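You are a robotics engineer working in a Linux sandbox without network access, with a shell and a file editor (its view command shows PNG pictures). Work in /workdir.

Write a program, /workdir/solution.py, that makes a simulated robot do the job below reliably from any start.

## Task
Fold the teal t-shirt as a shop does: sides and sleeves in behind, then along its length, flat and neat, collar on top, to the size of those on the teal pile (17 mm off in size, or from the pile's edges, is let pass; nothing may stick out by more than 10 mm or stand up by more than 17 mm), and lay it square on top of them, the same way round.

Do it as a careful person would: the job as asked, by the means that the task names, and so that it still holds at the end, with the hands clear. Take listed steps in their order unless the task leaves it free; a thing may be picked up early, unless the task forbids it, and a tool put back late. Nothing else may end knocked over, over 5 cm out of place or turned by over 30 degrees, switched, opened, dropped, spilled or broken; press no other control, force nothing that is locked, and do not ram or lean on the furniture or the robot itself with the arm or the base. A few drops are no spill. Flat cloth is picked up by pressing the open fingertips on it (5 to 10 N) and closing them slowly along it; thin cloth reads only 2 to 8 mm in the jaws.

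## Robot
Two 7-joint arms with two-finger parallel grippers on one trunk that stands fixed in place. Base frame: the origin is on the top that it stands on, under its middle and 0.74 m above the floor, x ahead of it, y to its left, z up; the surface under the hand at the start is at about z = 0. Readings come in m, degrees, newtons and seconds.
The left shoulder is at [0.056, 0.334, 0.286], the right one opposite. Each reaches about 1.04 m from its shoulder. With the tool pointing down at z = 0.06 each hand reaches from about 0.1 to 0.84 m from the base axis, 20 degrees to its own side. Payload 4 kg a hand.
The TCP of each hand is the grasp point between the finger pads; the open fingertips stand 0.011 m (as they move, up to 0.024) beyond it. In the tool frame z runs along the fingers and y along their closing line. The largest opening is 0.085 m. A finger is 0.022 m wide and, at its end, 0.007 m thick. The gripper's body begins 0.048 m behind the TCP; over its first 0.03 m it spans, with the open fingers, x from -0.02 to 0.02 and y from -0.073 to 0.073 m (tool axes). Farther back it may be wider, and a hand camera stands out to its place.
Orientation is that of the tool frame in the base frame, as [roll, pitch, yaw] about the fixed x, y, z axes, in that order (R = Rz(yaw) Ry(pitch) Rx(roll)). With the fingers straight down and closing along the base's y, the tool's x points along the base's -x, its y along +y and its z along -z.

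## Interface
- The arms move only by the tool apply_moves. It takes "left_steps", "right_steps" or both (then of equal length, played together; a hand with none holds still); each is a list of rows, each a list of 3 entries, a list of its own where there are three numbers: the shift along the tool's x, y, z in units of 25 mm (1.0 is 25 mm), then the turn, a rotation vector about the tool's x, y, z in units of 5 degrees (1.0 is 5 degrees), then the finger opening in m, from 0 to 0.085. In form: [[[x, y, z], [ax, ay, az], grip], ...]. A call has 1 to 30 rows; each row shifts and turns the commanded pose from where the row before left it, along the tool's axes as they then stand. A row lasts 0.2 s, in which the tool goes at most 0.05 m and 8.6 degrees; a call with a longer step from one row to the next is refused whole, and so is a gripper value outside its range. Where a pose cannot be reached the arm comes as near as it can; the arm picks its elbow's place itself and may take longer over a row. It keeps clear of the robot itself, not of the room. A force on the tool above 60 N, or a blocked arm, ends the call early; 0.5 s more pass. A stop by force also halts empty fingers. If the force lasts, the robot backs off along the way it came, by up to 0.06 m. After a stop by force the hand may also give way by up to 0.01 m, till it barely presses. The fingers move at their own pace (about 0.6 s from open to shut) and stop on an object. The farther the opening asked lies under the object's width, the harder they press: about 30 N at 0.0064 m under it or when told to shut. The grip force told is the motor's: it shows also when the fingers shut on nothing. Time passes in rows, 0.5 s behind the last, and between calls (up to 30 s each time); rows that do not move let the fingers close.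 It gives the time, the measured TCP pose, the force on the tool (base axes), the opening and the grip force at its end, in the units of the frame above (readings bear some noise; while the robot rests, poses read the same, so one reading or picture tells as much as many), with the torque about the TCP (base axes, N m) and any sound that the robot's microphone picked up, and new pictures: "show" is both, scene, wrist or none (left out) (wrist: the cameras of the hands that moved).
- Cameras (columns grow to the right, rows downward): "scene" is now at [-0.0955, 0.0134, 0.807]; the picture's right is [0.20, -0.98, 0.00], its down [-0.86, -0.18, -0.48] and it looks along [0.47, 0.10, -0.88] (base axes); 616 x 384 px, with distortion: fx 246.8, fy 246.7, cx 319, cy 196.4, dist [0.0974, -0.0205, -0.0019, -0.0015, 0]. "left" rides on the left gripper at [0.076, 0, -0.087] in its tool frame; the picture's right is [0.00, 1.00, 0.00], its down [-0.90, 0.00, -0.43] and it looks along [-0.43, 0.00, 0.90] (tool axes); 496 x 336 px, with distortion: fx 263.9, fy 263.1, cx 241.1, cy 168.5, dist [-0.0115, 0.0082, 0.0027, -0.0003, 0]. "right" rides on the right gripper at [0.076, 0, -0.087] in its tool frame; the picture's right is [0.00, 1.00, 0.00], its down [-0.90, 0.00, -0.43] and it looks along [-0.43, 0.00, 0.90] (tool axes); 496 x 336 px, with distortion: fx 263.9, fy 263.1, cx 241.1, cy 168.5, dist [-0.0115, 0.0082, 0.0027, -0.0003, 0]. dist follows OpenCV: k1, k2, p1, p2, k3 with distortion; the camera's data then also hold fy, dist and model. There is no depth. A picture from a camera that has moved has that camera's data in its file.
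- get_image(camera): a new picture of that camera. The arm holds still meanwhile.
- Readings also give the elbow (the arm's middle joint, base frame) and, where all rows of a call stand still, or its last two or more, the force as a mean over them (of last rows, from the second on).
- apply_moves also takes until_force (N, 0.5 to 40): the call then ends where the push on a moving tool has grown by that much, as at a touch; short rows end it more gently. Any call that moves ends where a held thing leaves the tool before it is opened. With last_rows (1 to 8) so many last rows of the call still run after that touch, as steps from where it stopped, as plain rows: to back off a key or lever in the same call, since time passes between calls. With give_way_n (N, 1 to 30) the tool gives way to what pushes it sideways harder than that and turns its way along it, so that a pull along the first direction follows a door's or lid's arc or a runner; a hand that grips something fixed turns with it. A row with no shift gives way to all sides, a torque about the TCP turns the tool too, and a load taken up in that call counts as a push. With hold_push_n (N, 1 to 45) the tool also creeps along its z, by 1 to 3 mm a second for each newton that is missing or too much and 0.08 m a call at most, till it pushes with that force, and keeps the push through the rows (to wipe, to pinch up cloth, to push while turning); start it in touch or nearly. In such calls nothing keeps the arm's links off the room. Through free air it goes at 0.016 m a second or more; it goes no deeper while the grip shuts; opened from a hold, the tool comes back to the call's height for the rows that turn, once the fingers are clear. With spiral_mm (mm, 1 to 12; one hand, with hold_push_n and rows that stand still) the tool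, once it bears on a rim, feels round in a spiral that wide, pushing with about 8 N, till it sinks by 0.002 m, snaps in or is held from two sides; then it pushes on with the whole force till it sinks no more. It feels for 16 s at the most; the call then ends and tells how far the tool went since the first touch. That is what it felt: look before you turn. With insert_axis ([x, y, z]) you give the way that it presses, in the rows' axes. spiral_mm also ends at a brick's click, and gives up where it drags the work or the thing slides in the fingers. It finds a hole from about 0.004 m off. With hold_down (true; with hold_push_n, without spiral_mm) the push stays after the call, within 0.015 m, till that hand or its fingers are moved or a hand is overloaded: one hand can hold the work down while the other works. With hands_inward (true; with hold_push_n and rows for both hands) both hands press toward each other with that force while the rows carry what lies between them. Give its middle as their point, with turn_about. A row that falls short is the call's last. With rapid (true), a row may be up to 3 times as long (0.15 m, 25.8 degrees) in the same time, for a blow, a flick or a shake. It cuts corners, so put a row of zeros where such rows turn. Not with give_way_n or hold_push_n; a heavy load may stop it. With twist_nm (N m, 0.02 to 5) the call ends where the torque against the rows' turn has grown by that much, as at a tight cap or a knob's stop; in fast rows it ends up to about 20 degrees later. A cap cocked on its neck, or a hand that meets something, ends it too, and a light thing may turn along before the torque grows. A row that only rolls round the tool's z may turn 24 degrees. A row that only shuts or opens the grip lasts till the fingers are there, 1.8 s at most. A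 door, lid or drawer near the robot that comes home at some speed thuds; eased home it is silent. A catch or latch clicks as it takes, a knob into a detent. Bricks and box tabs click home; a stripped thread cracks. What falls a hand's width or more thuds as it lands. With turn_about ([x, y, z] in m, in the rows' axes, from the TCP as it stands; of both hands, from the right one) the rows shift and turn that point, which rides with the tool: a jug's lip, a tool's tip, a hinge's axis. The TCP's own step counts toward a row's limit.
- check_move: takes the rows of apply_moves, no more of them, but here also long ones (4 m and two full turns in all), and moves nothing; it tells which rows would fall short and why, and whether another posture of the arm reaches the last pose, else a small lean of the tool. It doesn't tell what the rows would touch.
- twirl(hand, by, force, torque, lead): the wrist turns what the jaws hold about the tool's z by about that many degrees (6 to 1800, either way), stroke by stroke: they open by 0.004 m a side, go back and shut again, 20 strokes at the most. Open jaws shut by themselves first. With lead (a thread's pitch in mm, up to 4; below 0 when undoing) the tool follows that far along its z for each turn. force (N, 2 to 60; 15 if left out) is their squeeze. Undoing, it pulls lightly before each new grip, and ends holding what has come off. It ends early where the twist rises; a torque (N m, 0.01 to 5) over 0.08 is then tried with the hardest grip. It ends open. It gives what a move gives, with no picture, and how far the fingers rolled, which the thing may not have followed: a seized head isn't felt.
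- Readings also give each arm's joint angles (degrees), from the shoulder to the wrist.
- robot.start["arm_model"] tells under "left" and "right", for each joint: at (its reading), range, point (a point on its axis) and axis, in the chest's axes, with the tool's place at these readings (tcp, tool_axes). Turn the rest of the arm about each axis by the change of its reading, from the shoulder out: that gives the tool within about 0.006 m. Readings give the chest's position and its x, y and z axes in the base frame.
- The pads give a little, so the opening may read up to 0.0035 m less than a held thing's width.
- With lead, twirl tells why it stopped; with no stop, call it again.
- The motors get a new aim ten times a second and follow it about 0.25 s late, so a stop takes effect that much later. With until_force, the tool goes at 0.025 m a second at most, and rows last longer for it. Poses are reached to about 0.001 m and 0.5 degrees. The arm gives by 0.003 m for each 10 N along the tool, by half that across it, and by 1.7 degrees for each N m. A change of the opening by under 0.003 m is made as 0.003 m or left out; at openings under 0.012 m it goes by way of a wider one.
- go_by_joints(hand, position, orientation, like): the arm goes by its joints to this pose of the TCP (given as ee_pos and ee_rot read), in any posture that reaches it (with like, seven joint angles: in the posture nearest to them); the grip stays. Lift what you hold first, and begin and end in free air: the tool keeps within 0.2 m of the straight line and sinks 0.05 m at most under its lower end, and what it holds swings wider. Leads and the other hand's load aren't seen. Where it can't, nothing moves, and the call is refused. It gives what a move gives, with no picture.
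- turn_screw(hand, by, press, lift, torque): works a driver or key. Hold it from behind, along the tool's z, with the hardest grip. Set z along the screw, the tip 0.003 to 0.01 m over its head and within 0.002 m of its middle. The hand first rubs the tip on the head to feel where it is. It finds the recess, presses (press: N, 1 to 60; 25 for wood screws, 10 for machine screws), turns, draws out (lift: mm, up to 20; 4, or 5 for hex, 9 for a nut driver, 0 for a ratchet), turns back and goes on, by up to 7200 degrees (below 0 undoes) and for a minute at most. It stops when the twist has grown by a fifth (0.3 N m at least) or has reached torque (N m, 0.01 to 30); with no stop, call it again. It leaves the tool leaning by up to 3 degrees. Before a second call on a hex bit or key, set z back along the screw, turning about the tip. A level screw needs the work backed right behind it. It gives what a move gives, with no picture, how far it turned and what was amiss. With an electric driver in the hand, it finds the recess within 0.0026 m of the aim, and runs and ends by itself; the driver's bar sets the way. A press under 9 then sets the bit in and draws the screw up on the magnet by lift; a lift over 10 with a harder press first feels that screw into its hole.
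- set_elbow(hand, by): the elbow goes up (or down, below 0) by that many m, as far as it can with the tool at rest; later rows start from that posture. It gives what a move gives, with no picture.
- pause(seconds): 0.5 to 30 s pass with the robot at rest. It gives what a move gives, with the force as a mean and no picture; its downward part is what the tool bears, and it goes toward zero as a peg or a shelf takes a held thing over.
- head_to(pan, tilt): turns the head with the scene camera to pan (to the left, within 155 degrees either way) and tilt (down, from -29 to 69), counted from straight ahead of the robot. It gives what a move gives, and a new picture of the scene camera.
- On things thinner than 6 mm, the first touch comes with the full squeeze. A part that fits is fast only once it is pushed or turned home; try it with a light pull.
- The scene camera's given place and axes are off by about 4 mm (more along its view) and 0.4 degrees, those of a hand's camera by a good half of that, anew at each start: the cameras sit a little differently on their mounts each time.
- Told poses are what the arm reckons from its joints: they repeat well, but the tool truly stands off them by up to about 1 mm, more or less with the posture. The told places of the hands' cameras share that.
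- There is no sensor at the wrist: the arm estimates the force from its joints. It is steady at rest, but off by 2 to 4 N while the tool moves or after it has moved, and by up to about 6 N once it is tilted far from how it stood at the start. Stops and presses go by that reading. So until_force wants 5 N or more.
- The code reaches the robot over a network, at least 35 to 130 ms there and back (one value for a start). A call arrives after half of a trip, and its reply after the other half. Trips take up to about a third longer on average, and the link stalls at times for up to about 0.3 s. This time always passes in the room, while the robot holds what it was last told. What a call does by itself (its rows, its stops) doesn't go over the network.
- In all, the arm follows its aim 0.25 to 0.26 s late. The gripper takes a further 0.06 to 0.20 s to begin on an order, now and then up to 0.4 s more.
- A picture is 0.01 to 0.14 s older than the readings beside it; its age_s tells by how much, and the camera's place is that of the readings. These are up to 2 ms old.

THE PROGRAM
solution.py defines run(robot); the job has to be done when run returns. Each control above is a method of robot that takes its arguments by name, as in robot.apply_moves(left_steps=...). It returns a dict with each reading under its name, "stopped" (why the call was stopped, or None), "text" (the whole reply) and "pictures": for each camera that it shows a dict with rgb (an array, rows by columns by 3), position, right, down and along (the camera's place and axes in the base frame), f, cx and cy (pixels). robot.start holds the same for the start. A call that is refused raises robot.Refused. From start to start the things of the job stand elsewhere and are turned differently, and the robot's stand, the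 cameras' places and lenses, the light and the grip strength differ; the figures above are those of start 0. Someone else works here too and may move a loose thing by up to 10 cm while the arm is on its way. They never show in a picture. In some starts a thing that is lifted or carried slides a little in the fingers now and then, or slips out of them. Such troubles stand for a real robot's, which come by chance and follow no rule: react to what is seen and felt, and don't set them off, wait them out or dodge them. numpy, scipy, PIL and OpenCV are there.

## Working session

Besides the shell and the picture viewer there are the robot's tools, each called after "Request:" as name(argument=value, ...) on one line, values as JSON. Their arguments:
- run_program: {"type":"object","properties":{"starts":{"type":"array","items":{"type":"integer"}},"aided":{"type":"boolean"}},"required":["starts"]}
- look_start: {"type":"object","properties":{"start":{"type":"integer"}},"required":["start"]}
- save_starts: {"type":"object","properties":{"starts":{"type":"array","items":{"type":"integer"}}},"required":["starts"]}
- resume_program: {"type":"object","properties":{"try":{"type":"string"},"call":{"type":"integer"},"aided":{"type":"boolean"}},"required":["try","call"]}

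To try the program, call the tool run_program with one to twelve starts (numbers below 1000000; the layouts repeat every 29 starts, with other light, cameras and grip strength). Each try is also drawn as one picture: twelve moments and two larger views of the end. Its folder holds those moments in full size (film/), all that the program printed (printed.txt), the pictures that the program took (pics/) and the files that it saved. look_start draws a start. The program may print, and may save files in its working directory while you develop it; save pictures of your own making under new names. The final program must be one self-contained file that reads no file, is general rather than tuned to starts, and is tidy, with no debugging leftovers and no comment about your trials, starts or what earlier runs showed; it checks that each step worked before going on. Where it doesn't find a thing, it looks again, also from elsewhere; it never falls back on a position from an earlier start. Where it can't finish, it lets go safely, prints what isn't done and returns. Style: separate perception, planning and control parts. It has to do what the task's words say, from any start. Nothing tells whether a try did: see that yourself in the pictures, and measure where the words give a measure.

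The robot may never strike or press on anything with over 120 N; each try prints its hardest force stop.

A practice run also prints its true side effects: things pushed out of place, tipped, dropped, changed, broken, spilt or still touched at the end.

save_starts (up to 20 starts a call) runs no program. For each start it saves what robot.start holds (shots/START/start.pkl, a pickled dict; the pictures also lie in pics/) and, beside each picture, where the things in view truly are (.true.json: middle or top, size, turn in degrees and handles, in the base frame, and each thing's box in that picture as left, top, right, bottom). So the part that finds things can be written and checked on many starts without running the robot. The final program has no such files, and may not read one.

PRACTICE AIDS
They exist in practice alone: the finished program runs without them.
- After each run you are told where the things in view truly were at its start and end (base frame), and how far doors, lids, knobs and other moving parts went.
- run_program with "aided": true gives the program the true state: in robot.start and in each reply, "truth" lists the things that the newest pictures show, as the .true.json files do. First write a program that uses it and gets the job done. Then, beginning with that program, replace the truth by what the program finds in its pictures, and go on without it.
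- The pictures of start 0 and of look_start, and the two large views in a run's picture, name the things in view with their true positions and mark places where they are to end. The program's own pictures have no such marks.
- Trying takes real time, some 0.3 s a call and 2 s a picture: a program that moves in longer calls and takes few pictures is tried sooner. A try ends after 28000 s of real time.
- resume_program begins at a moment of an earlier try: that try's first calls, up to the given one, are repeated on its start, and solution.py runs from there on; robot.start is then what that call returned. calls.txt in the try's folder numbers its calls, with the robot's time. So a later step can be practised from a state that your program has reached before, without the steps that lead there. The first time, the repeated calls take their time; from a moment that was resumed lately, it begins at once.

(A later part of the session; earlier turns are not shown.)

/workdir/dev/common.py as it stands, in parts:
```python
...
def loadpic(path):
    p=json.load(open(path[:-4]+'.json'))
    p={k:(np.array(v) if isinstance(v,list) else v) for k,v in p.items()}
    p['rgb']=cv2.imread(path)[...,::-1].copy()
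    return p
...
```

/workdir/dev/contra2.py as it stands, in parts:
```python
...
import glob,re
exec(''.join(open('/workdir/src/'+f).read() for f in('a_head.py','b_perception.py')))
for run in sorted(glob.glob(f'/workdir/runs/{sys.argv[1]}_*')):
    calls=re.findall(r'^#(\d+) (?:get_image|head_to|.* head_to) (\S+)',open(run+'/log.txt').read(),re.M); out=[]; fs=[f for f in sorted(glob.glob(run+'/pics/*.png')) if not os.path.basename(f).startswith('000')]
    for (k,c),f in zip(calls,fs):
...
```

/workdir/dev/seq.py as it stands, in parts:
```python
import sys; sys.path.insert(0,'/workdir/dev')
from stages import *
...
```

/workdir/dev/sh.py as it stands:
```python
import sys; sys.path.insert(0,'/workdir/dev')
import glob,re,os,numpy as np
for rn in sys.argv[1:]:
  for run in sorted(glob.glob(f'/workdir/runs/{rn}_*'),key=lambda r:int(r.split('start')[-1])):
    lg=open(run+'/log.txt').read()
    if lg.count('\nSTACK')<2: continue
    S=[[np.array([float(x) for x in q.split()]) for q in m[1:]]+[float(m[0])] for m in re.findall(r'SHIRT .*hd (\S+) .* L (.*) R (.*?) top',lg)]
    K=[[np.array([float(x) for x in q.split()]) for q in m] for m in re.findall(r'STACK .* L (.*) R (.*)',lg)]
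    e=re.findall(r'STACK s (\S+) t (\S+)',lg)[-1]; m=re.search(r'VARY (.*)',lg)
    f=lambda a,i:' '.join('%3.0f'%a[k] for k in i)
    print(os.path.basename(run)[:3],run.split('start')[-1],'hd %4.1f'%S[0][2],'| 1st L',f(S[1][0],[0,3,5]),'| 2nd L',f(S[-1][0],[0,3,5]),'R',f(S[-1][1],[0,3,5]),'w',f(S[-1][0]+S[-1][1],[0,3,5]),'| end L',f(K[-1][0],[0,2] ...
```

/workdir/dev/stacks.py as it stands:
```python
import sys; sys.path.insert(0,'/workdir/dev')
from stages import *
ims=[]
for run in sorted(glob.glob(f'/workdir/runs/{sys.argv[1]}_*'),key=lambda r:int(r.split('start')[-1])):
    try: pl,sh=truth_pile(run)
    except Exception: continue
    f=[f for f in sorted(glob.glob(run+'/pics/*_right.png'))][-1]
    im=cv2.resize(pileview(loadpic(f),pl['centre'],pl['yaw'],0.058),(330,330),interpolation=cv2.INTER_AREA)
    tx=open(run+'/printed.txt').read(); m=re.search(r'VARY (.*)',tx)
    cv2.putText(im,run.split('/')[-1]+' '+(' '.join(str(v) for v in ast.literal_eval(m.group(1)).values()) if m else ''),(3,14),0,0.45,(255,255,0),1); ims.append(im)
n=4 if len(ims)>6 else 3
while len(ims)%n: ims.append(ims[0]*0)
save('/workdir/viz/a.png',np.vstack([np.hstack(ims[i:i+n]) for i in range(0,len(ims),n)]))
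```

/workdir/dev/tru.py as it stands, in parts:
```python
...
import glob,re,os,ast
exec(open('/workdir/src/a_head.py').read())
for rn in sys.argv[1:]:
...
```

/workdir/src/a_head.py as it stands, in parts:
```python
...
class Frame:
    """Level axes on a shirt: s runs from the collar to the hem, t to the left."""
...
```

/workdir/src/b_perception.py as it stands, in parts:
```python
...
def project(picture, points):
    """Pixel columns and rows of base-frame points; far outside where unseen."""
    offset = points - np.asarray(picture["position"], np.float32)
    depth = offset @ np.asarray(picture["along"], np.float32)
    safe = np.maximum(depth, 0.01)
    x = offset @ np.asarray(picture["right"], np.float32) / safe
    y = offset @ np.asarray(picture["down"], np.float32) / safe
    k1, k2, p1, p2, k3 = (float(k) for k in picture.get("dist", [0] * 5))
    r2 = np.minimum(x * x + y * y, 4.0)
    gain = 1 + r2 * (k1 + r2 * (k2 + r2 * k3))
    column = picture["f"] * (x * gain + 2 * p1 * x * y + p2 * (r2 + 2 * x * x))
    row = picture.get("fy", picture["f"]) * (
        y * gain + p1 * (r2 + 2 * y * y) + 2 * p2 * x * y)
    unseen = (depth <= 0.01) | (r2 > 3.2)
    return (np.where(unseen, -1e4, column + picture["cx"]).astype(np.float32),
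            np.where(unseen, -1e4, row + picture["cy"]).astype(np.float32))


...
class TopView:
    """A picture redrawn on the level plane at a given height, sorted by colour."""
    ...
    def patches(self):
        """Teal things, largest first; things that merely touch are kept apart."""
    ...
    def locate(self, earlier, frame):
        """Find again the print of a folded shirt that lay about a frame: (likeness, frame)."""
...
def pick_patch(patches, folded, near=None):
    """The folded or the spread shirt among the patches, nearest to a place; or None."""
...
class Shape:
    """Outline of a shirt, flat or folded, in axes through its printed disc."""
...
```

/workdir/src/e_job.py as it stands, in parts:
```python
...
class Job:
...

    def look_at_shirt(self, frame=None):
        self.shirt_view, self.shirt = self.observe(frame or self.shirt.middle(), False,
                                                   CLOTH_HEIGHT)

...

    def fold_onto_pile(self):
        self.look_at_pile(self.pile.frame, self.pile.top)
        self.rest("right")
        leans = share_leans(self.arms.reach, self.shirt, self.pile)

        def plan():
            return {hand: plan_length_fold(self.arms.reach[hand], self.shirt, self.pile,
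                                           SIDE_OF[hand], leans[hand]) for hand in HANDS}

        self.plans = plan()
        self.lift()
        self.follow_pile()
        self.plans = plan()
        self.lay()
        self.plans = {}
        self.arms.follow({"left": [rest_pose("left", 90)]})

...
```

Request:
run_program(starts=[61,69,74,75,76,79,80,81,82,83], aided=true)

```text
start 61: the program ran to its end; ended at 277 s after 126 calls; force stops 0; side effects: none; picture: runs/032_start61/film.png
truly, at the start (base frame, m): teal t-shirt middle [0.398, -0.01, 0.002], its own corners (two of the hem, then the upper outer ends) [[0.619, -0.19, 0.002], [0.639, 0.143, 0.002], [0.298, 0.249, 0.003], [0.268, -0.255, 0.003]], the middle of its top edge [0.195, 0.002, 0.002], 100% lying open; folded teal t-shirt middle [0.511, -0.411, 0.031], turned 90.0 degrees; folded teal t-shirt middle [0.501, -0.413, 0.01], turned 87.0 degrees; dye lot cards box middle [0.565, 0.385, 0.03], turned -90.0 degrees
truly, at the end (base frame, m): teal t-shirt middle [0.524, -0.411, 0.054], its own corners (two of the hem, then the upper outer ends) [[0.444, -0.45, 0.046], [0.435, -0.364, 0.048], [0.459, -0.421, 0.048], [0.46, -0.39, 0.055]], the middle of its top edge [0.41, -0.415, 0.043], 28% lying open; dye lot cards box middle [0.565, 0.385, 0.03], turned -90.0 degrees; purple shade leaf middle [0.386, 0.495, 0.016], turned -91.0 degrees; folded teal t-shirt middle [0.515, -0.414, 0.031], turned 92.0 degrees; orange shade leaf middle [0.312, 0.495, 0.016], turned -89.0 degrees; folded teal t-shirt middle [0.502, -0.414, 0.01], turned 87.0 degrees; leaf rest middle [0.275, 0.495, 0.007], turned -90.0 degrees; blue shade leaf middle [0.238, 0.495, 0.016],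 turned -93.0 degrees; yellow shade leaf middle [0.164, 0.495, 0.016], turned -88.0 degrees
STACK s -116..112 t -94..104 disc -2 0 dh -3.5 | disc [515, -411] hd -3.5 col -112 len 224 L 100 97 90 76 R 93 93 87 80
  top 78 corners [(95, 84), (-98, 105), (-115, -77), (96, -90)]
STACK s -114..120 t -92..110 disc 4 5 dh -3.4 | disc [521, -406] hd -3.3 col -118 len 232 L 101 100 93 80 R 98 97 91 87
  top 72 corners [(104, 86), (-95, 112), (-103, -84), (106, -81)]
STACK s -111..123 t -100..94 disc 8 -0 dh 2.7 | disc [525, -411] hd 2.8 col -119 len 231 L 92 96 91 80 R 94 96 92 85
  top 75 corners [(114, -80), (103, 87), (-105, 84), (-95, -95)]
STACK s -111..123 t -94..94 disc 8 -0 dh 0.7 | disc [524, -411] hd 0.8 col -118 len 231 L 89 94 93 80 R 92 94 91 83
  top 75 corners [(114, -80), (103, 87), (-105, 84), (-106, -80)]
The shirt lies folded on the pile.

start 69: the program ran to its end; ended at 265 s after 118 calls; force stops 0; side effects: none; picture: runs/032_start69/film.png
truly, at the start (base frame, m): teal t-shirt middle [0.403, -0.067, 0.002], its own corners (two of the hem, then the upper outer ends) [[0.636, -0.232, 0.002], [0.633, 0.101, 0.002], [0.286, 0.184, 0.003], [0.29, -0.32, 0.003]], the middle of its top edge [0.2, -0.068, 0.002], 100% lying open; folded teal t-shirt middle [0.427, -0.432, 0.031], turned 106.0 degrees; folded teal t-shirt middle [0.418, -0.444, 0.01], turned 104.0 degrees; dye lot cards box middle [0.565, 0.335, 0.03], turned -90.0 degrees; purple shade leaf middle [0.386, 0.445, 0.016], turned -91.0 degrees
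truly, at the end (base frame, m): teal t-shirt middle [0.433, -0.427, 0.053], its own corners (two of the hem, then the upper outer ends) [[0.34, -0.496, 0.048], [0.344, -0.422, 0.053], [0.419, -0.429, 0.062], [0.377, -0.402, 0.065]], the middle of its top edge [0.326, -0.463, 0.043], 28% lying open; purple shade leaf middle [0.386, 0.445, 0.016], turned -91.0 degrees; dye lot cards box middle [0.565, 0.335, 0.03], turned -90.0 degrees; orange shade leaf middle [0.312, 0.445, 0.016], turned -89.0 degrees; folded teal t-shirt middle [0.428, -0.432, 0.031], turned 106.0 degrees; leaf rest middle [0.275, 0.445, 0.007], turned -90.0 degrees; blue shade leaf middle [0.238, 0.445, 0.016], turned -93.0 degrees; folded teal t-shirt middle [0.418, -0.444, 0.01], turned 104.0 degrees; yellow shade leaf middle [0.164, 0.445, 0.016], turned -88.0 degrees; leaflet middle [0.559, 0.68, 0.133], turned -90.0 degrees; back cover middle [0.36, 0.68, 0.036], turned -90.0 degrees; cover rest middle [0.36, 0.68, 0.007], turned -90.0 degrees
STACK s -115..111 t -96..98 disc 3 2 dh 0.1 | disc [430, -431] hd 16.7 col -117 len 224 L 95 93 89 74 R 96 95 91 71
  top 82 corners [(96, -78), (98, 87), (-105, 88), (-92, -91)]
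STACK s -115..114 t -95..105 disc 10 3 dh -1.1 | disc [436, -427] hd 15.6 col -125 len 227 L 98 96 91 84 R 99 96 91 75
  top 70 corners [(102, -77), (108, 92), (-95, 101), (-91, -94)]
STACK s -115..114 t -95..96 disc 9 2 dh 1.0 | disc [436, -429] hd 17.6 col -124 len 226 L 92 91 89 83 R 95 94 92 75
  top 74 corners [(102, -77), (105, 93), (-105, 77), (-91, -94)]
The shirt lies folded on the pile.

start 74: the program ran to its end; ended at 282 s after 127 calls; force stops 0; side effects: none; picture: runs/032_start74/film.png
truly, at the start (base frame, m): teal t-shirt middle [0.357, -0.058, 0.002], its own corners (two of the hem, then the upper outer ends) [[0.595, -0.216, 0.002], [0.582, 0.117, 0.002], [0.233, 0.189, 0.003], [0.252, -0.315, 0.003]], the middle of its top edge [0.154, -0.066, 0.002], 100% lying open; folded teal t-shirt middle [0.362, -0.442, 0.031], turned 103.0 degrees; folded teal t-shirt middle [0.352, -0.454, 0.01], turned 100.0 degrees; dye lot cards box middle [0.565, 0.335, 0.03], turned -90.0 degrees; purple shade leaf middle [0.386, 0.445, 0.016], turned -91.0 degrees; orange shade leaf middle [0.312, 0.445, 0.016], turned -89.0 degrees
truly, at the end (base frame, m): teal t-shirt middle [0.352, -0.443, 0.051], its own corners (two of the hem, then the upper outer ends) [[0.328, -0.494, 0.043], [0.32, -0.405, 0.052], [0.265, -0.458, 0.043], [0.263, -0.462, 0.053]], the middle of its top edge [0.24, -0.478, 0.005], 31% lying open; purple shade leaf middle [0.386, 0.445, 0.016], turned -91.0 degrees; dye lot cards box middle [0.565, 0.335, 0.03], turned -90.0 degrees; orange shade leaf middle [0.312, 0.445, 0.016], turned -89.0 degrees; folded teal t-shirt middle [0.362, -0.442, 0.031], turned 103.0 degrees; leaf rest middle [0.275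, 0.445, 0.007], turned -90.0 degrees; blue shade leaf middle [0.238, 0.445, 0.016], turned -93.0 degrees; folded teal t-shirt middle [0.352, -0.454, 0.01], turned 100.0 degrees; yellow shade leaf middle [0.164, 0.445, 0.016], turned -88.0 degrees; leaflet middle [0.559, 0.68, 0.133], turned -90.0 degrees; back cover middle [0.36, 0.68, 0.036], turned -90.0 degrees; cover rest middle [0.36, 0.68, 0.007], turned -90.0 degrees
FAULT moved
LET GO
STACK s -130..109 t -93..100 disc -44 -5 dh -2.0 | disc [324, -458] hd 11.2 col -85 len 236 L 103 102 99 95 R 88 87 83 79
  top 83 corners [(104, -79), (96, 83), (-146, 84), (-143, -75)]
STACK s -124..110 t -89..104 disc -45 -1 dh -2.2 | disc [322, -454] hd 11.0 col -79 len 233 L 104 102 99 88 R 88 86 83 77
  top 70 corners [(101, -80), (100, 87), (-147, 88), (-146, -69)]
STACK s -122..110 t -89..96 disc -45 -2 dh 0.2 | disc [322, -455] hd 13.5 col -76 len 230 L 98 96 95 84 R 86 86 86 77
  top 74 corners [(101, -80), (99, 88), (-141, 89), (-146, -69)]
The shirt lies folded on the pile.

start 75: the program ran to its end; ended at 328 s after 148 calls; force stops 0; side effects: none; picture: runs/032_start75/film.png
truly, at the start (base frame, m): teal t-shirt middle [0.37, -0.014, 0.002], its own corners (two of the hem, then the upper outer ends) [[0.59, -0.194, 0.002], [0.611, 0.138, 0.002], [0.271, 0.245, 0.003], [0.24, -0.258, 0.003]], the middle of its top edge [0.167, -0.001, 0.002], 100% lying open; folded teal t-shirt middle [0.493, -0.367, 0.031], turned 86.0 degrees; folded teal t-shirt middle [0.483, -0.366, 0.01], turned 84.0 degrees; dye lot cards box middle [0.565, 0.385, 0.03], turned -90.0 degrees
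truly, at the end (base frame, m): teal t-shirt middle [0.502, -0.365, 0.054], its own corners (two of the hem, then the upper outer ends) [[0.416, -0.393, 0.044], [0.431, -0.313, 0.049], [0.455, -0.381, 0.048], [0.45, -0.309, 0.067]], the middle of its top edge [0.385, -0.352, 0.043], 28% lying open; dye lot cards box middle [0.565, 0.385, 0.03], turned -90.0 degrees; purple shade leaf middle [0.386, 0.495, 0.016], turned -91.0 degrees; folded teal t-shirt middle [0.493, -0.367, 0.031], turned 86.0 degrees; orange shade leaf middle [0.312, 0.495, 0.016], turned -89.0 degrees; folded teal t-shirt middle [0.483, -0.366, 0.01], turned 84.0 degrees; leaf rest middle [0.275, 0.495, 0.007], turned -90.0 degrees; blue shade leaf middle [0.238, 0.495, 0.016], turned -93.0 degrees; yellow shade leaf middle [0.164, 0.495, 0.016], turned -88.0 degrees
FAULT pinch1
LET GO
LET GO
STACK s -112..112 t -94..104 disc -2 -1 dh -1.8 | disc [493, -368] hd -5.3 col -109 len 220 L 103 97 93 78 R 92 90 84 71
  top 83 corners [(97, 89), (-95, 100), (-111, -82), (96, -85)]
STACK s -113..118 t -96..108 disc 3 2 dh -2.1 | disc [498, -365] hd -5.7 col -116 len 230 L 102 98 94 83 R 94 95 90 80
  top 72 corners [(104, 91), (-101, 98), (-104, -89), (103, -86)]
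STACK s -113..118 t -96..95 disc 3 2 dh 0.9 | disc [498, -366] hd -2.7 col -117 len 230 L 91 93 92 82 R 91 94 91 81
  top 76 corners [(103, 91), (-107, 83), (-104, -89), (103, -87)]
The shirt lies folded on the pile.

start 76: the program ran to its end; ended at 305 s after 135 calls; force stops 0; side effects: none; picture: runs/032_start76/film.png
truly, at the start (base frame, m): teal t-shirt middle [0.391, 0.002, 0.002], its own corners (two of the hem, then the upper outer ends) [[0.611, -0.179, 0.002], [0.633, 0.153, 0.002], [0.293, 0.262, 0.003], [0.26, -0.242, 0.003]], the middle of its top edge [0.188, 0.015, 0.002], 100% lying open; folded teal t-shirt middle [0.39, -0.396, 0.031], turned 78.0 degrees; folded teal t-shirt middle [0.38, -0.394, 0.01], turned 75.0 degrees; dye lot cards box middle [0.615, 0.385, 0.03], turned -90.0 degrees; purple shade leaf middle [0.436, 0.495, 0.016], turned -91.0 degrees; orange shade leaf middle [0.362, 0.495, 0.016], turned -89.0 degrees
truly, at the end (base frame, m): teal t-shirt middle [0.412, -0.404, 0.053], its own corners (two of the hem, then the upper outer ends) [[0.359, -0.411, 0.045], [0.359, -0.382, 0.045], [0.331, -0.416, 0.043], [0.36, -0.336, 0.058]], the middle of its top edge [0.286, -0.377, 0.043], 29% lying open; folded teal t-shirt middle [0.391, -0.396, 0.031], turned 78.0 degrees; folded teal t-shirt middle [0.38, -0.394, 0.01], turned 75.0 degrees; purple shade leaf middle [0.436, 0.495, 0.016], turned -91.0 degrees; orange shade leaf middle [0.362, 0.495, 0.016], turned -89.0 degrees; dye lot cards box middle [0.615, 0.385, 0.03], turned -90.0 degrees; leaf rest middle [0.325, 0.495, 0.007], turned -90.0 degrees; blue shade leaf middle [0.288, 0.495, 0.016], turned -93.0 degrees; yellow shade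 leaf middle [0.214, 0.495, 0.016], turned -88.0 degrees
FAULT pinch3
LET GO
STACK s -116..128 t -98..102 disc 5 -5 dh -2.5 | disc [394, -402] hd -14.4 col -122 len 244 L 102 97 91 90 R 96 92 86 85
  top 90 corners [(113, 75), (-90, 101), (-90, -99), (121, -73)]
STACK s -116..134 t -100..107 disc 6 -4 dh -2.9 | disc [395, -401] hd -14.7 col -123 len 248 L 106 99 91 89 R 99 94 86 83
  top 73 corners [(122, 72), (-86, 104), (-89, -101), (117, -83)]
STACK s -117..134 t -95..90 disc 6 -5 dh -1.7 | disc [395, -402] hd -13.6 col -123 len 247 L 92 94 91 88 R 86 91 87 84
  top 73 corners [(122, 72), (-95, 81), (-94, -87), (117, -83)]
LET GO
Not done (the shirt measures 251 x 185 mm; an edge lies 19 mm off the pile's): square it with the pile

start 79: the program ran to its end; ended at 87 s after 38 calls; force stops 0; side effects: none; picture: runs/032_start79/film.png
truly, at the start (base frame, m): teal t-shirt middle [0.338, -0.015, 0.002], its own corners (two of the hem, then the upper outer ends) [[0.576, -0.173, 0.002], [0.563, 0.16, 0.002], [0.214, 0.232, 0.003], [0.233, -0.272, 0.003]], the middle of its top edge [0.135, -0.023, 0.002], 100% lying open; folded teal t-shirt middle [0.48, -0.388, 0.031], turned 87.0 degrees; folded teal t-shirt middle [0.47, -0.388, 0.01], turned 84.0 degrees; dye lot cards box middle [0.565, 0.385, 0.03], turned -90.0 degrees; purple shade leaf middle [0.386, 0.495, 0.016], turned -91.0 degrees; orange shade leaf middle [0.312, 0.495, 0.016], turned -89.0 degrees
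truly, at the end (base frame, m): teal t-shirt middle [0.362, -0.053, 0.008], its own corners (two of the hem, then the upper outer ends) [[0.6, -0.142, 0.002], [0.569, 0.063, 0.001], [0.223, 0.038, 0.001], [0.259, -0.257, 0.003]], the middle of its top edge [0.171, -0.067, 0.016], 64% lying open; folded teal t-shirt middle [0.48, -0.388, 0.031], turned 87.0 degrees; folded teal t-shirt middle [0.47, -0.388, 0.01], turned 84.0 degrees; dye lot cards box middle [0.565, 0.385, 0.03], turned -90.0 degrees; purple shade leaf middle [0.386, 0.495, 0.016], turned -91.0 degrees; orange shade leaf middle [0.312, 0.495, 0.016], turned -89.0 degrees; leaf rest middle [0.275, 0.495, 0.007], turned -90.0 degrees; blue shade leaf middle [0.238, 0.495, 0.016], turned -93.0 degrees; yellow shade leaf middle [0.164, 0.495, 0.016], turned -88.0 degrees
FAULT slip_sh1
LET GO
LET GO
Not done (the print on the shirt's front is not in sight): fold the left side in, fold the right side in, fold the shirt onto the pile, flatten it, square it with the pile

start 80: the program ran to its end; ended at 185 s after 78 calls; force stops 0; side effects: none; picture: runs/032_start80/film.png
truly, at the start (base frame, m): teal t-shirt middle [0.373, -0.019, 0.002], its own corners (two of the hem, then the upper outer ends) [[0.601, -0.189, 0.002], [0.607, 0.143, 0.002], [0.263, 0.235, 0.003], [0.254, -0.269, 0.003]], the middle of its top edge [0.17, -0.015, 0.002], 100% lying open; dye lot cards box middle [0.565, 0.385, 0.03], turned -90.0 degrees; folded teal t-shirt middle [0.485, -0.362, 0.031], turned 75.0 degrees; folded teal t-shirt middle [0.475, -0.362, 0.01], turned 73.0 degrees; purple shade leaf middle [0.386, 0.495, 0.016], turned -91.0 degrees; orange shade leaf middle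 [0.312, 0.495, 0.016], turned -89.0 degrees; leaf rest middle [0.275, 0.495, 0.007], turned -90.0 degrees; blue shade leaf middle [0.238, 0.495, 0.016], turned -93.0 degrees
truly, at the end (base frame, m): teal t-shirt middle [0.358, -0.046, 0.009], its own corners (two of the hem, then the upper outer ends) [[0.581, -0.044, 0.001], [0.575, 0.028, 0.001], [0.261, -0.113, 0.009], [0.244, -0.129, 0.001]], the middle of its top edge [0.172, -0.097, 0.002], 48% lying open; folded teal t-shirt middle [0.485, -0.362, 0.031], turned 75.0 degrees; folded teal t-shirt middle [0.475, -0.362, 0.01], turned 73.0 degrees; dye lot cards box middle [0.565, 0.385, 0.03], turned -90.0 degrees; purple shade leaf middle [0.386, 0.495, 0.016], turned -91.0 degrees; orange shade leaf middle [0.312, 0.495, 0.016], turned -89.0 degrees; leaf rest middle [0.275, 0.495, 0.007], turned -90.0 degrees; blue shade leaf middle [0.238, 0.495, 0.016], turned -93.0 degrees
FAULT slip_hem3
LET GO
LET GO
LET GO
LET GO
Not done (the fingers did not catch the cloth): fold the right side in, fold the shirt onto the pile, flatten it, square it with the pile

start 81: the program ran to its end; ended at 302 s after 135 calls; force stops 0; side effects: none; picture: runs/032_start81/film.png
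truly, at the start (base frame, m): teal t-shirt middle [0.36, 0.061, 0.002], its own corners (two of the hem, then the upper outer ends) [[0.59, -0.108, 0.002], [0.593, 0.225, 0.002], [0.248, 0.314, 0.003], [0.242, -0.19, 0.003]], the middle of its top edge [0.157, 0.063, 0.002], 100% lying open; folded teal t-shirt middle [0.408, -0.325, 0.031], turned 90.0 degrees; folded teal t-shirt middle [0.398, -0.328, 0.01], turned 87.0 degrees; dye lot cards box middle [0.615, 0.435, 0.03], turned -90.0 degrees; purple shade leaf middle [0.436, 0.545, 0.016], turned -91.0 degrees; orange shade leaf middle [0.362, 0.545, 0.016], turned -89.0 degrees
truly, at the end (base frame, m): teal t-shirt middle [0.415, -0.325, 0.053], its own corners (two of the hem, then the upper outer ends) [[0.329, -0.362, 0.057], [0.323, -0.304, 0.049], [0.4, -0.34, 0.057], [0.354, -0.291, 0.056]], the middle of its top edge [0.3, -0.322, 0.043], 28% lying open; folded teal t-shirt middle [0.408, -0.325, 0.031], turned 90.0 degrees; dye lot cards box middle [0.615, 0.435, 0.03], turned -90.0 degrees; purple shade leaf middle [0.436, 0.545, 0.016], turned -91.0 degrees; orange shade leaf middle [0.362, 0.545, 0.016], turned -89.0 degrees; folded teal t-shirt middle [0.398, -0.328, 0.01], turned 87.0 degrees; leaf rest middle [0.325, 0.545, 0.007], turned -90.0 degrees; blue shade leaf middle [0.288, 0.545, 0.016], turned -93.0 degrees; yellow shade leaf middle [0.214, 0.545, 0.016], turned -88.0 degrees
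FAULT refold
LET GO
STACK s -115..110 t -102..100 disc 3 7 dh 2.0 | disc [413, -321] hd 1.6 col -116 len 222 L 94 89 83 72 R 107 98 93 81
  top 75 corners [(99, -81), (104, 86), (-102, 99), (-93, -101)]
STACK s -114..115 t -101..100 disc 7 7 dh 1.3 | disc [418, -321] hd 1.0 col -119 len 226 L 94 89 84 74 R 107 100 94 82
  top 70 corners [(101, -83), (107, 87), (-102, 100), (-90, -100)]
STACK s -113..116 t -93..95 disc 8 7 dh 1.1 | disc [419, -321] hd 0.7 col -119 len 226 L 88 88 85 74 R 99 98 94 81
  top 71 corners [(101, -83), (107, 87), (-107, 92), (-103, -80)]
The shirt lies folded on the pile.

start 82: the program ran to its end; ended at 250 s after 110 calls; force stops 0; side effects: none; picture: runs/032_start82/film.png
truly, at the start (base frame, m): teal t-shirt middle [0.366, -0.016, 0.002], its own corners (two of the hem, then the upper outer ends) [[0.596, -0.185, 0.002], [0.599, 0.148, 0.002], [0.254, 0.238, 0.003], [0.249, -0.267, 0.003]], the middle of its top edge [0.163, -0.014, 0.002], 100% lying open; dye lot cards box middle [0.565, 0.385, 0.03], turned -90.0 degrees; purple shade leaf middle [0.386, 0.495, 0.016], turned -91.0 degrees; folded teal t-shirt middle [0.45, -0.4, 0.031], turned 98.0 degrees; orange shade leaf middle [0.312, 0.495, 0.016], turned -89.0 degrees; folded teal t-shirt middle [0.438, -0.41, 0.01], turned 96.0 degrees; leaf rest middle [0.275, 0.495, 0.007], turned -90.0 degrees; blue shade leaf middle [0.238, 0.495, 0.016], turned -93.0 degrees
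truly, at the end (base frame, m): teal t-shirt middle [0.454, -0.394, 0.053], its own corners (two of the hem, then the upper outer ends) [[0.354, -0.443, 0.043], [0.371, -0.389, 0.051], [0.432, -0.344, 0.065], [0.412, -0.368, 0.062]], the middle of its top edge [0.344, -0.422, 0.043], 27% lying open; dye lot cards box middle [0.565, 0.385, 0.03], turned -90.0 degrees; purple shade leaf middle [0.386, 0.495, 0.016], turned -91.0 degrees; folded teal t-shirt middle [0.45, -0.4, 0.031], turned 98.0 degrees; orange shade leaf middle [0.312, 0.495, 0.016], turned -89.0 degrees; folded teal t-shirt middle [0.438, -0.41, 0.01], turned 96.0 degrees; leaf rest middle [0.275, 0.495, 0.007], turned -90.0 degrees; blue shade leaf middle [0.238, 0.495, 0.016], turned -93.0 degrees; yellow shade leaf middle [0.164, 0.495, 0.016], turned -88.0 degrees
STACK s -116..111 t -94..97 disc 3 -11 dh -2.0 | disc [456, -408] hd 6.4 col -117 len 224 L 102 103 96 79 R 85 82 76 63
  top 88 corners [(101, -79), (96, 78), (-98, 84), (-108, -90)]
STACK s -115..113 t -91..99 disc 7 -5 dh -1.0 | disc [459, -402] hd 7.4 col -121 len 226 L 101 99 94 80 R 86 83 78 67
  top 76 corners [(103, -76), (101, 81), (-97, 96), (-108, -87)]
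STACK s -115..113 t -91..97 disc 7 -5 dh -1.0 | disc [459, -402] hd 7.4 col -121 len 225 L 100 99 94 80 R 86 83 79 67
  top 76 corners [(103, -76), (101, 81), (-95, 91), (-108, -87)]
The shirt lies folded on the pile.

start 83: the program ran to its end; ended at 258 s after 118 calls; force stops 0; side effects: none; picture: runs/032_start83/film.png
truly, at the start (base frame, m): teal t-shirt middle [0.399, -0.001, 0.002], its own corners (two of the hem, then the upper outer ends) [[0.645, -0.145, 0.002], [0.614, 0.186, 0.002], [0.262, 0.24, 0.003], [0.308, -0.262, 0.003]], the middle of its top edge [0.197, -0.019, 0.002], 100% lying open; folded teal t-shirt middle [0.439, -0.364, 0.031], turned 100.0 degrees; folded teal t-shirt middle [0.428, -0.376, 0.01], turned 98.0 degrees; dye lot cards box middle [0.565, 0.385, 0.03], turned -90.0 degrees; purple shade leaf middle [0.386, 0.495, 0.016], turned -91.0 degrees
truly, at the end (base frame, m): teal t-shirt middle [0.45, -0.358, 0.053], its own corners (two of the hem, then the upper outer ends) [[0.368, -0.416, 0.062], [0.368, -0.332, 0.051], [0.409, -0.368, 0.059], [0.394, -0.321, 0.064]], the middle of its top edge [0.34, -0.388, 0.043], 28% lying open; dye lot cards box middle [0.565, 0.385, 0.03], turned -90.0 degrees; purple shade leaf middle [0.386, 0.495, 0.016], turned -91.0 degrees; folded teal t-shirt middle [0.439, -0.363, 0.031], turned 100.0 degrees; orange shade leaf middle [0.312, 0.495, 0.016], turned -89.0 degrees; folded teal t-shirt middle [0.428, -0.376, 0.01], turned 98.0 degrees; leaf rest middle [0.275, 0.495, 0.007], turned -90.0 degrees; blue shade leaf middle [0.238, 0.495, 0.016], turned -93.0 degrees; yellow shade leaf middle [0.164, 0.495, 0.016], turned -88.0 degrees
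STACK s -113..113 t -94..101 disc 5 -5 dh -2.4 | disc [449, -367] hd 8.2 col -118 len 224 L 102 101 94 83 R 88 86 82 72
  top 78 corners [(103, -83), (102, 81), (-98, 96), (-112, -80)]
STACK s -111..118 t -93..104 disc 11 -1 dh -1.6 | disc [454, -362] hd 9.0 col -123 len 229 L 102 102 96 86 R 91 91 85 77
  top 71 corners [(106, -83), (111, 85), (-96, 100), (-93, -91)]
STACK s -112..118 t -94..94 disc 10 -2 dh 1.1 | disc [454, -362] hd 11.7 col -121 len 227 L 93 95 94 84 R 89 89 86 77
  top 72 corners [(106, -83), (111, 85), (-101, 86), (-93, -91)]
The shirt lies folded on the pile.
```

```bash
cd /workdir && python3 dev/sh.py 032 && python3 dev/stacks.py 032; for n in 74 75 76; do echo == $n; grep -hE "^(SHIRT|NOTE|LET)" runs/032_start$n/log.txt | cut -c1-125 | awk '/^(NOTE|LET)/{printf "%s; ",substr($0,5,32);next}{print "\n"$0}' | grep -v '^$'; done; echo; grep -B1 -A3 "look_at_stack/observe/picture" runs/032_start61/log.txt | grep -c TRUE
```

```text
032 61 hd -3.4 | 1st L  88  82  86 | 2nd L  90  95  95 R  82  83  82 w 172 178 177 | end L  89  93 R  92  91 w 181 184 t -94..94 3 
032 69 hd  0.3 | 1st L  85  82  81 | 2nd L  82  89  91 R  87  83  87 w 169 172 178 | end L  92  89 R  95  92 w 187 181 t -95..96 3 
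032 74 hd  1.9 | 1st L 152 165 165 | 2nd L  89  93  94 R  81  78  79 w 170 171 173 | end L  98  95 R  86  86 w 184 181 t -89..96 4 
032 75 hd -3.6 | 1st L  89 108 110 | 2nd L  95  94  94 R  81  81  81 w 176 175 175 | end L  91  92 R  91  91 w 182 183 t -96..95 6 
032 76 hd -3.6 | 1st L  89  83  84 | 2nd L  80  89  95 R  86  80  80 w 166 169 175 | end L  92  91 R  86  87 w 178 178 t -95..90 4 
032 81 hd -0.7 | 1st L  82  82  82 | 2nd L  85  84  85 R  89  89  91 w 174 173 176 | end L  88  85 R  99  94 w 187 179 t -93..95 5 
032 82 hd -0.9 | 1st L  94  89  87 | 2nd L  88  97 100 R  80  68  71 w 168 165 171 | end L 100  94 R  86  79 w 186 173 t -91..97 3 
032 83 hd  5.1 | 1st L  88  84  85 | 2nd L  90  91  92 R  80  79  81 w 170 170 173 | end L  93  94 R  89  86 w 182 180 t -94..94 3 
== 74
SHIRT disc [279, -9] hd 1.9 col -135 len 442 L 145 nan nan 164 165 164 153 R 147 nan nan 165 165 164 164 top 0.009 corners [-
 contra 60.0; GO; 
SHIRT disc [279, -59] hd 2.0 col -135 len 443 L 152 nan nan 165 165 165 164 R nan nan nan 165 165 164 164 top 0.009 corners [
 contra 0.0;  contra 0.0; 
SHIRT disc [274, -54] hd 3.9 col -128 len 440 L 93 91 85 82 82 84 83 R 150 nan nan 166 168 169 148 top 0.021 corners [-172, 2
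 overhang 7;  contra 0.0;  contra 0.0; 
SHIRT disc [312, -57] hd 0.8 col -119 len 436 L 89 90 91 93 94 94 85 R 81 79 77 78 78 79 80 top 0.023 corners [-18, 30, 19, 7
 overhang 3;  contra 6.4;  contra 10.1;  locate 0.96 [ 0.366 -0.443  0. ;  locate 0.83 [ 0.369 -0.44   0. ; 
== 75
SHIRT disc [293, -7] hd -3.6 col -135 len 443 L 133 nan nan 165 164 165 164 R 149 nan nan 165 165 165 165 top 0.008 corners [
 contra 0.0;  contra 0.0; GO; 
SHIRT disc [295, 17] hd -2.6 col -138 len 444 L 89 nan nan 108 110 110 112 R 148 nan nan 165 166 167 167 top 0.032 corners [-
 contra 0.0;  contra 0.0; 
SHIRT disc [294, -9] hd -0.2 col -127 len 437 L 124 117 108 112 120 121 109 R 133 nan nan 144 149 152 134 top 0.03 corners [-
 overhang 38; GO; 
SHIRT disc [294, -9] hd -0.2 col -126 len 437 L 124 117 107 112 120 121 108 R 135 nan nan 144 149 153 133 top 0.03 corners [-
SHIRT disc [295, 16] hd 0.5 col -125 len 433 L 99 100 94 87 84 90 86 R 166 nan nan 168 171 174 147 top 0.03 corners [-179, 40
 overhang 14;  contra 0.0;  contra 0.0; 
SHIRT disc [293, 13] hd -0.3 col -124 len 433 L 95 95 95 94 96 94 87 R 81 81 79 81 81 81 76 top 0.022 corners [-14, 38, -42, 
 overhang 9;  contra 0.0;  contra 0.0;  locate 0.98 [ 0.499 -0.368  0. ;  locate 0.97 [ 0.499 -0.366  0. ; 
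== 76
SHIRT disc [312, 8] hd -3.6 col -137 len 446 L 134 nan nan 165 166 165 165 R 142 nan nan nan 165 165 165 top 0.008 corners [-
 contra 0.0;  contra 0.0; 
SHIRT disc [308, 17] hd -2.3 col -132 len 444 L 89 89 85 83 80 84 85 R 145 nan nan 167 170 171 169 top 0.023 corners [-174, 2
 overhang 3;  contra 0.0;  contra 0.0; 
SHIRT disc [306, 7] hd -5.3 col -130 len 443 L 83 85 86 88 89 89 92 R 84 83 81 82 79 81 83 top 0.024 corners [-17, 22, -68, 6
 overhang 0;  contra 0.0;  contra 0.0; GO; 
SHIRT disc [361, 1] hd -6.5 col -134 len 387 L 80 84 86 89 91 95 R 86 85 83 80 76 80 top 0.042 corners [-13, 26, -70, 65]
 contra 0.5;  contra 5.3;  locate 0.98 [ 0.396 -0.397  0. ;  locate 0.98 [ 0.396 -0.395  0. ; GO; 

4
```

View /workdir/viz/a.png

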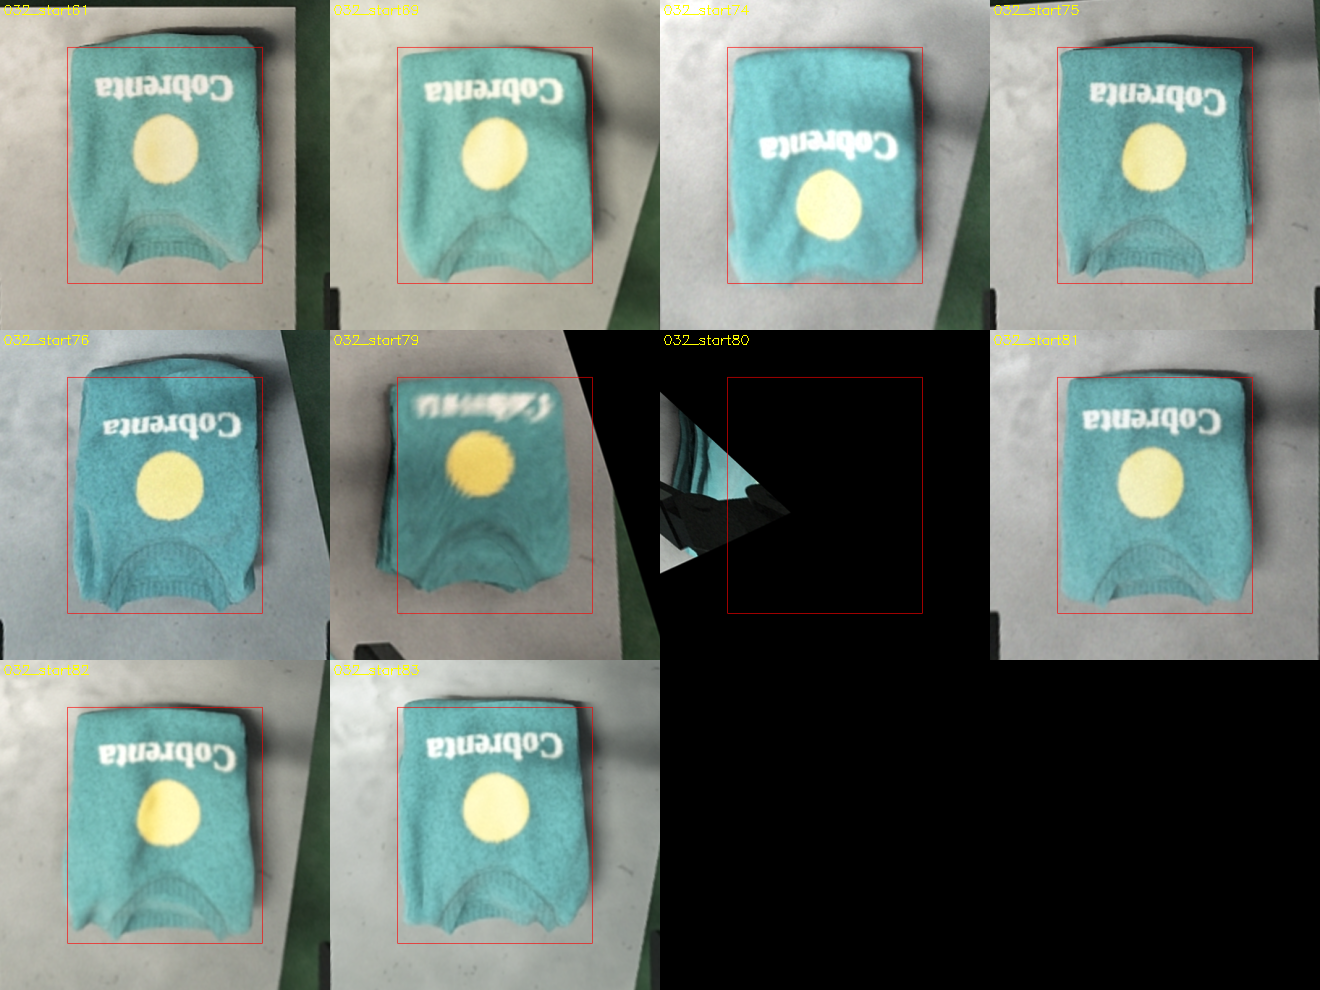

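```bash
cd /workdir && for d in runs/028_* runs/029_* runs/032_*; do echo -n "${d: -2} "; grep -A1 "measure_pile/press" $d/log.txt | grep " r p" | head -1 | sed -E 's/.*p=\[[^,]*, [^,]*, ([^]]*)\] F=\[[^,]*, [^,]*, ([^]]*)\].*j=.*/\1 \2/' | tr '\n' ' '; grep ^PILE $d/log.txt | tail -1 | awk '{print $NF}'; done | sort -k4 | paste - - - - ; grep -A2 "square_up/follow" runs/032_start61/log.txt | grep " r p" | cut -c1-72 | head -4; grep -A3 "measure_pile/press" runs/032_start61/log.txt | cut -c1-330
```

```text
56 0.0605 7.2 0.038	36 0.0622 3.6 0.039	57 0.0632 0.3 0.040	61 0.0631 0.4 0.040
29 0.064 1.0 0.041	33 0.0644 -0.1 0.041	59 0.0644 0.4 0.041	60 0.064 0.5 0.041
64 0.0643 0.4 0.041	68 0.0635 -0.4 0.041	70 0.0636 1.1 0.041	75 0.064 1.1 0.041
76 0.0635 1.3 0.041	82 0.0641 -0.9 0.041	85 0.0637 1.0 0.041	38 0.0647 1.2 0.042
44 0.0649 0.4 0.042	48 0.0647 1.9 0.042	49 0.065 -1.1 0.042	55 0.0651 0.7 0.042
61 0.0645 -0.4 0.042	63 0.0648 2.2 0.042	66 0.0653 2.0 0.042	69 0.0651 2.0 0.042
69 0.0653 2.1 0.042	71 0.0647 0.7 0.042	72 0.0649 1.9 0.042	74 0.0647 1.1 0.042
79 0.0652 -1.3 0.042	80 0.0646 -0.2 0.042	81 0.0654 -1.6 0.042	83 0.0645 0.5 0.042
     r p=[0.5377, -0.2913, 0.1252] F=[1.3, 0.8, 0.0] gap=0.0 j=[-8, 36, 
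     r p=[0.5379, -0.2904, 0.1262] F=[0.6, -0.1, -1.2] gap=0.0 j=[-9, 36
     r p=[0.5128, -0.2852, 0.1252] F=[-0.1, 0.6, -0.7] gap=0.0 j=[-8, 34
     r p=[0.5145, -0.2844, 0.1256] F=[1.3, 0.5, -2.5] gap=0.0 j=[-9, 34,
#6 [23] t=28.8 apply_moves persist/get_ready/measure_pile/press stop=stopped in row 22 (right hand): the force on the tool changed by as much as was asked; the commanded pose now lies on the row's line, as far along as the tool got
     r p=[0.5171, -0.4115, 0.0645] F=[-0.2, -0.1, -0.4] gap=0.0 j=[-45, 56, -60, 100, 56, 59, -37]
     TEXT ["stopped in row 22 (right hand): the force on the tool changed by as much as was asked; the commanded pose now lies on the row's line, as far along as the tool got"]
#7 [25] t=29.9 apply_moves persist/get_ready/measure_pile/follow stop=None
```

```bash
cd /workdir && cat > dev/tloc2.py <<'E'
import sys; sys.path.insert(0,'/workdir/dev')
from common import *
import glob,re
exec(''.join(open('/workdir/src/'+f).read() for f in('a_head.py','b_perception.py')))
for run in sorted(glob.glob('/workdir/runs/029_*'))[::2]+sorted(glob.glob('/workdir/runs/032_*')):
    if run[-2:] in('79','80','75'): continue
    calls=re.findall(r'^#(\d+) (?:get_image|head_to|.* head_to) (\S+)',open(run+'/log.txt').read(),re.M); out=[]; fs=[f for f in sorted(glob.glob(run+'/pics/*.png')) if not os.path.basename(f).startswith('000')]
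    last=None
    for (k,c),f in zip(calls,fs):
        p=loadpic(f)
        if 'look_at_shirt' in c:
            try: E=TopView(p,0.004); sh=Shape(pick_patch(E.patches(),False)); last=p
            except Exception: pass
        elif 'unmoved' in c:
            V=TopView(p,0.004); sc,F=V.locate(E,sh.frame); o='%.2f/%.0f'%(sc,1e3*np.linalg.norm(F.origin-sh.frame.origin))
            if 'onto_pile' in c:
                o='['+o
                for dx in(0.04,-0.07):
                    d=np.array([dx,0,0]); sc,F=V.locate(TopView(dict(last,position=last['position']+d),0.004),Frame(sh.frame.origin+d,sh.frame.heading)); o+=' %.2f/%.0f'%(sc,1e3*np.linalg.norm(F.origin-sh.frame.origin-d))
                o=o.split(' ')[0]+']'
            out.append(o)
    print(run[-11:],' '.join(out[:10]))
E
sed -i "/for dx in/,+1d" dev/tloc2.py; python3 dev/tloc2.py
```

```text
029_start59 0.69/153 1.00/91 1.00/114 0.58/154 [0.86/3] [0.86/3]
029_start61 0.65/158 1.00/105 1.00/120 0.53/151 1.00/132 0.56/116 1.00/114 0.54/151 1.00/128 0.53/151
029_start64 0.65/157 1.00/124 1.00/106 0.52/148 [0.76/6] [0.86/7]
029_start68 0.66/153 1.00/98 1.00/117 0.59/149 [0.85/4] [0.88/4]
029_start70 0.70/154 1.00/132 1.00/118 0.58/156 [0.88/4] [0.90/4]
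029_start72 0.66/150 1.00/127 1.00/107 0.49/150 [0.84/13] [0.90/7]
032_start61 0.64/159 1.00/127 1.00/131 0.51/151 [0.82/8] [0.84/2]
032_start69 0.65/154 1.00/86 1.00/101 0.58/149 [0.83/4] [0.86/8]
032_start74 0.68/142 1.00/137 1.00/120 1.00/123 0.50/152 [0.87/6] [0.92/7]
032_start76 0.66/161 1.00/121 1.00/98 0.50/163 [0.89/6] [0.91/7] [0.90/4] [0.89/6]
032_start81 0.68/154 1.00/132 1.00/146 0.56/156 [0.88/0] [0.89/8]
032_start82 0.67/154 1.00/82 1.00/156 0.70/108 [0.85/9] [0.90/4]
032_start83 0.66/155 1.00/134 1.00/126 0.53/152 [0.86/6] [0.89/2]
```

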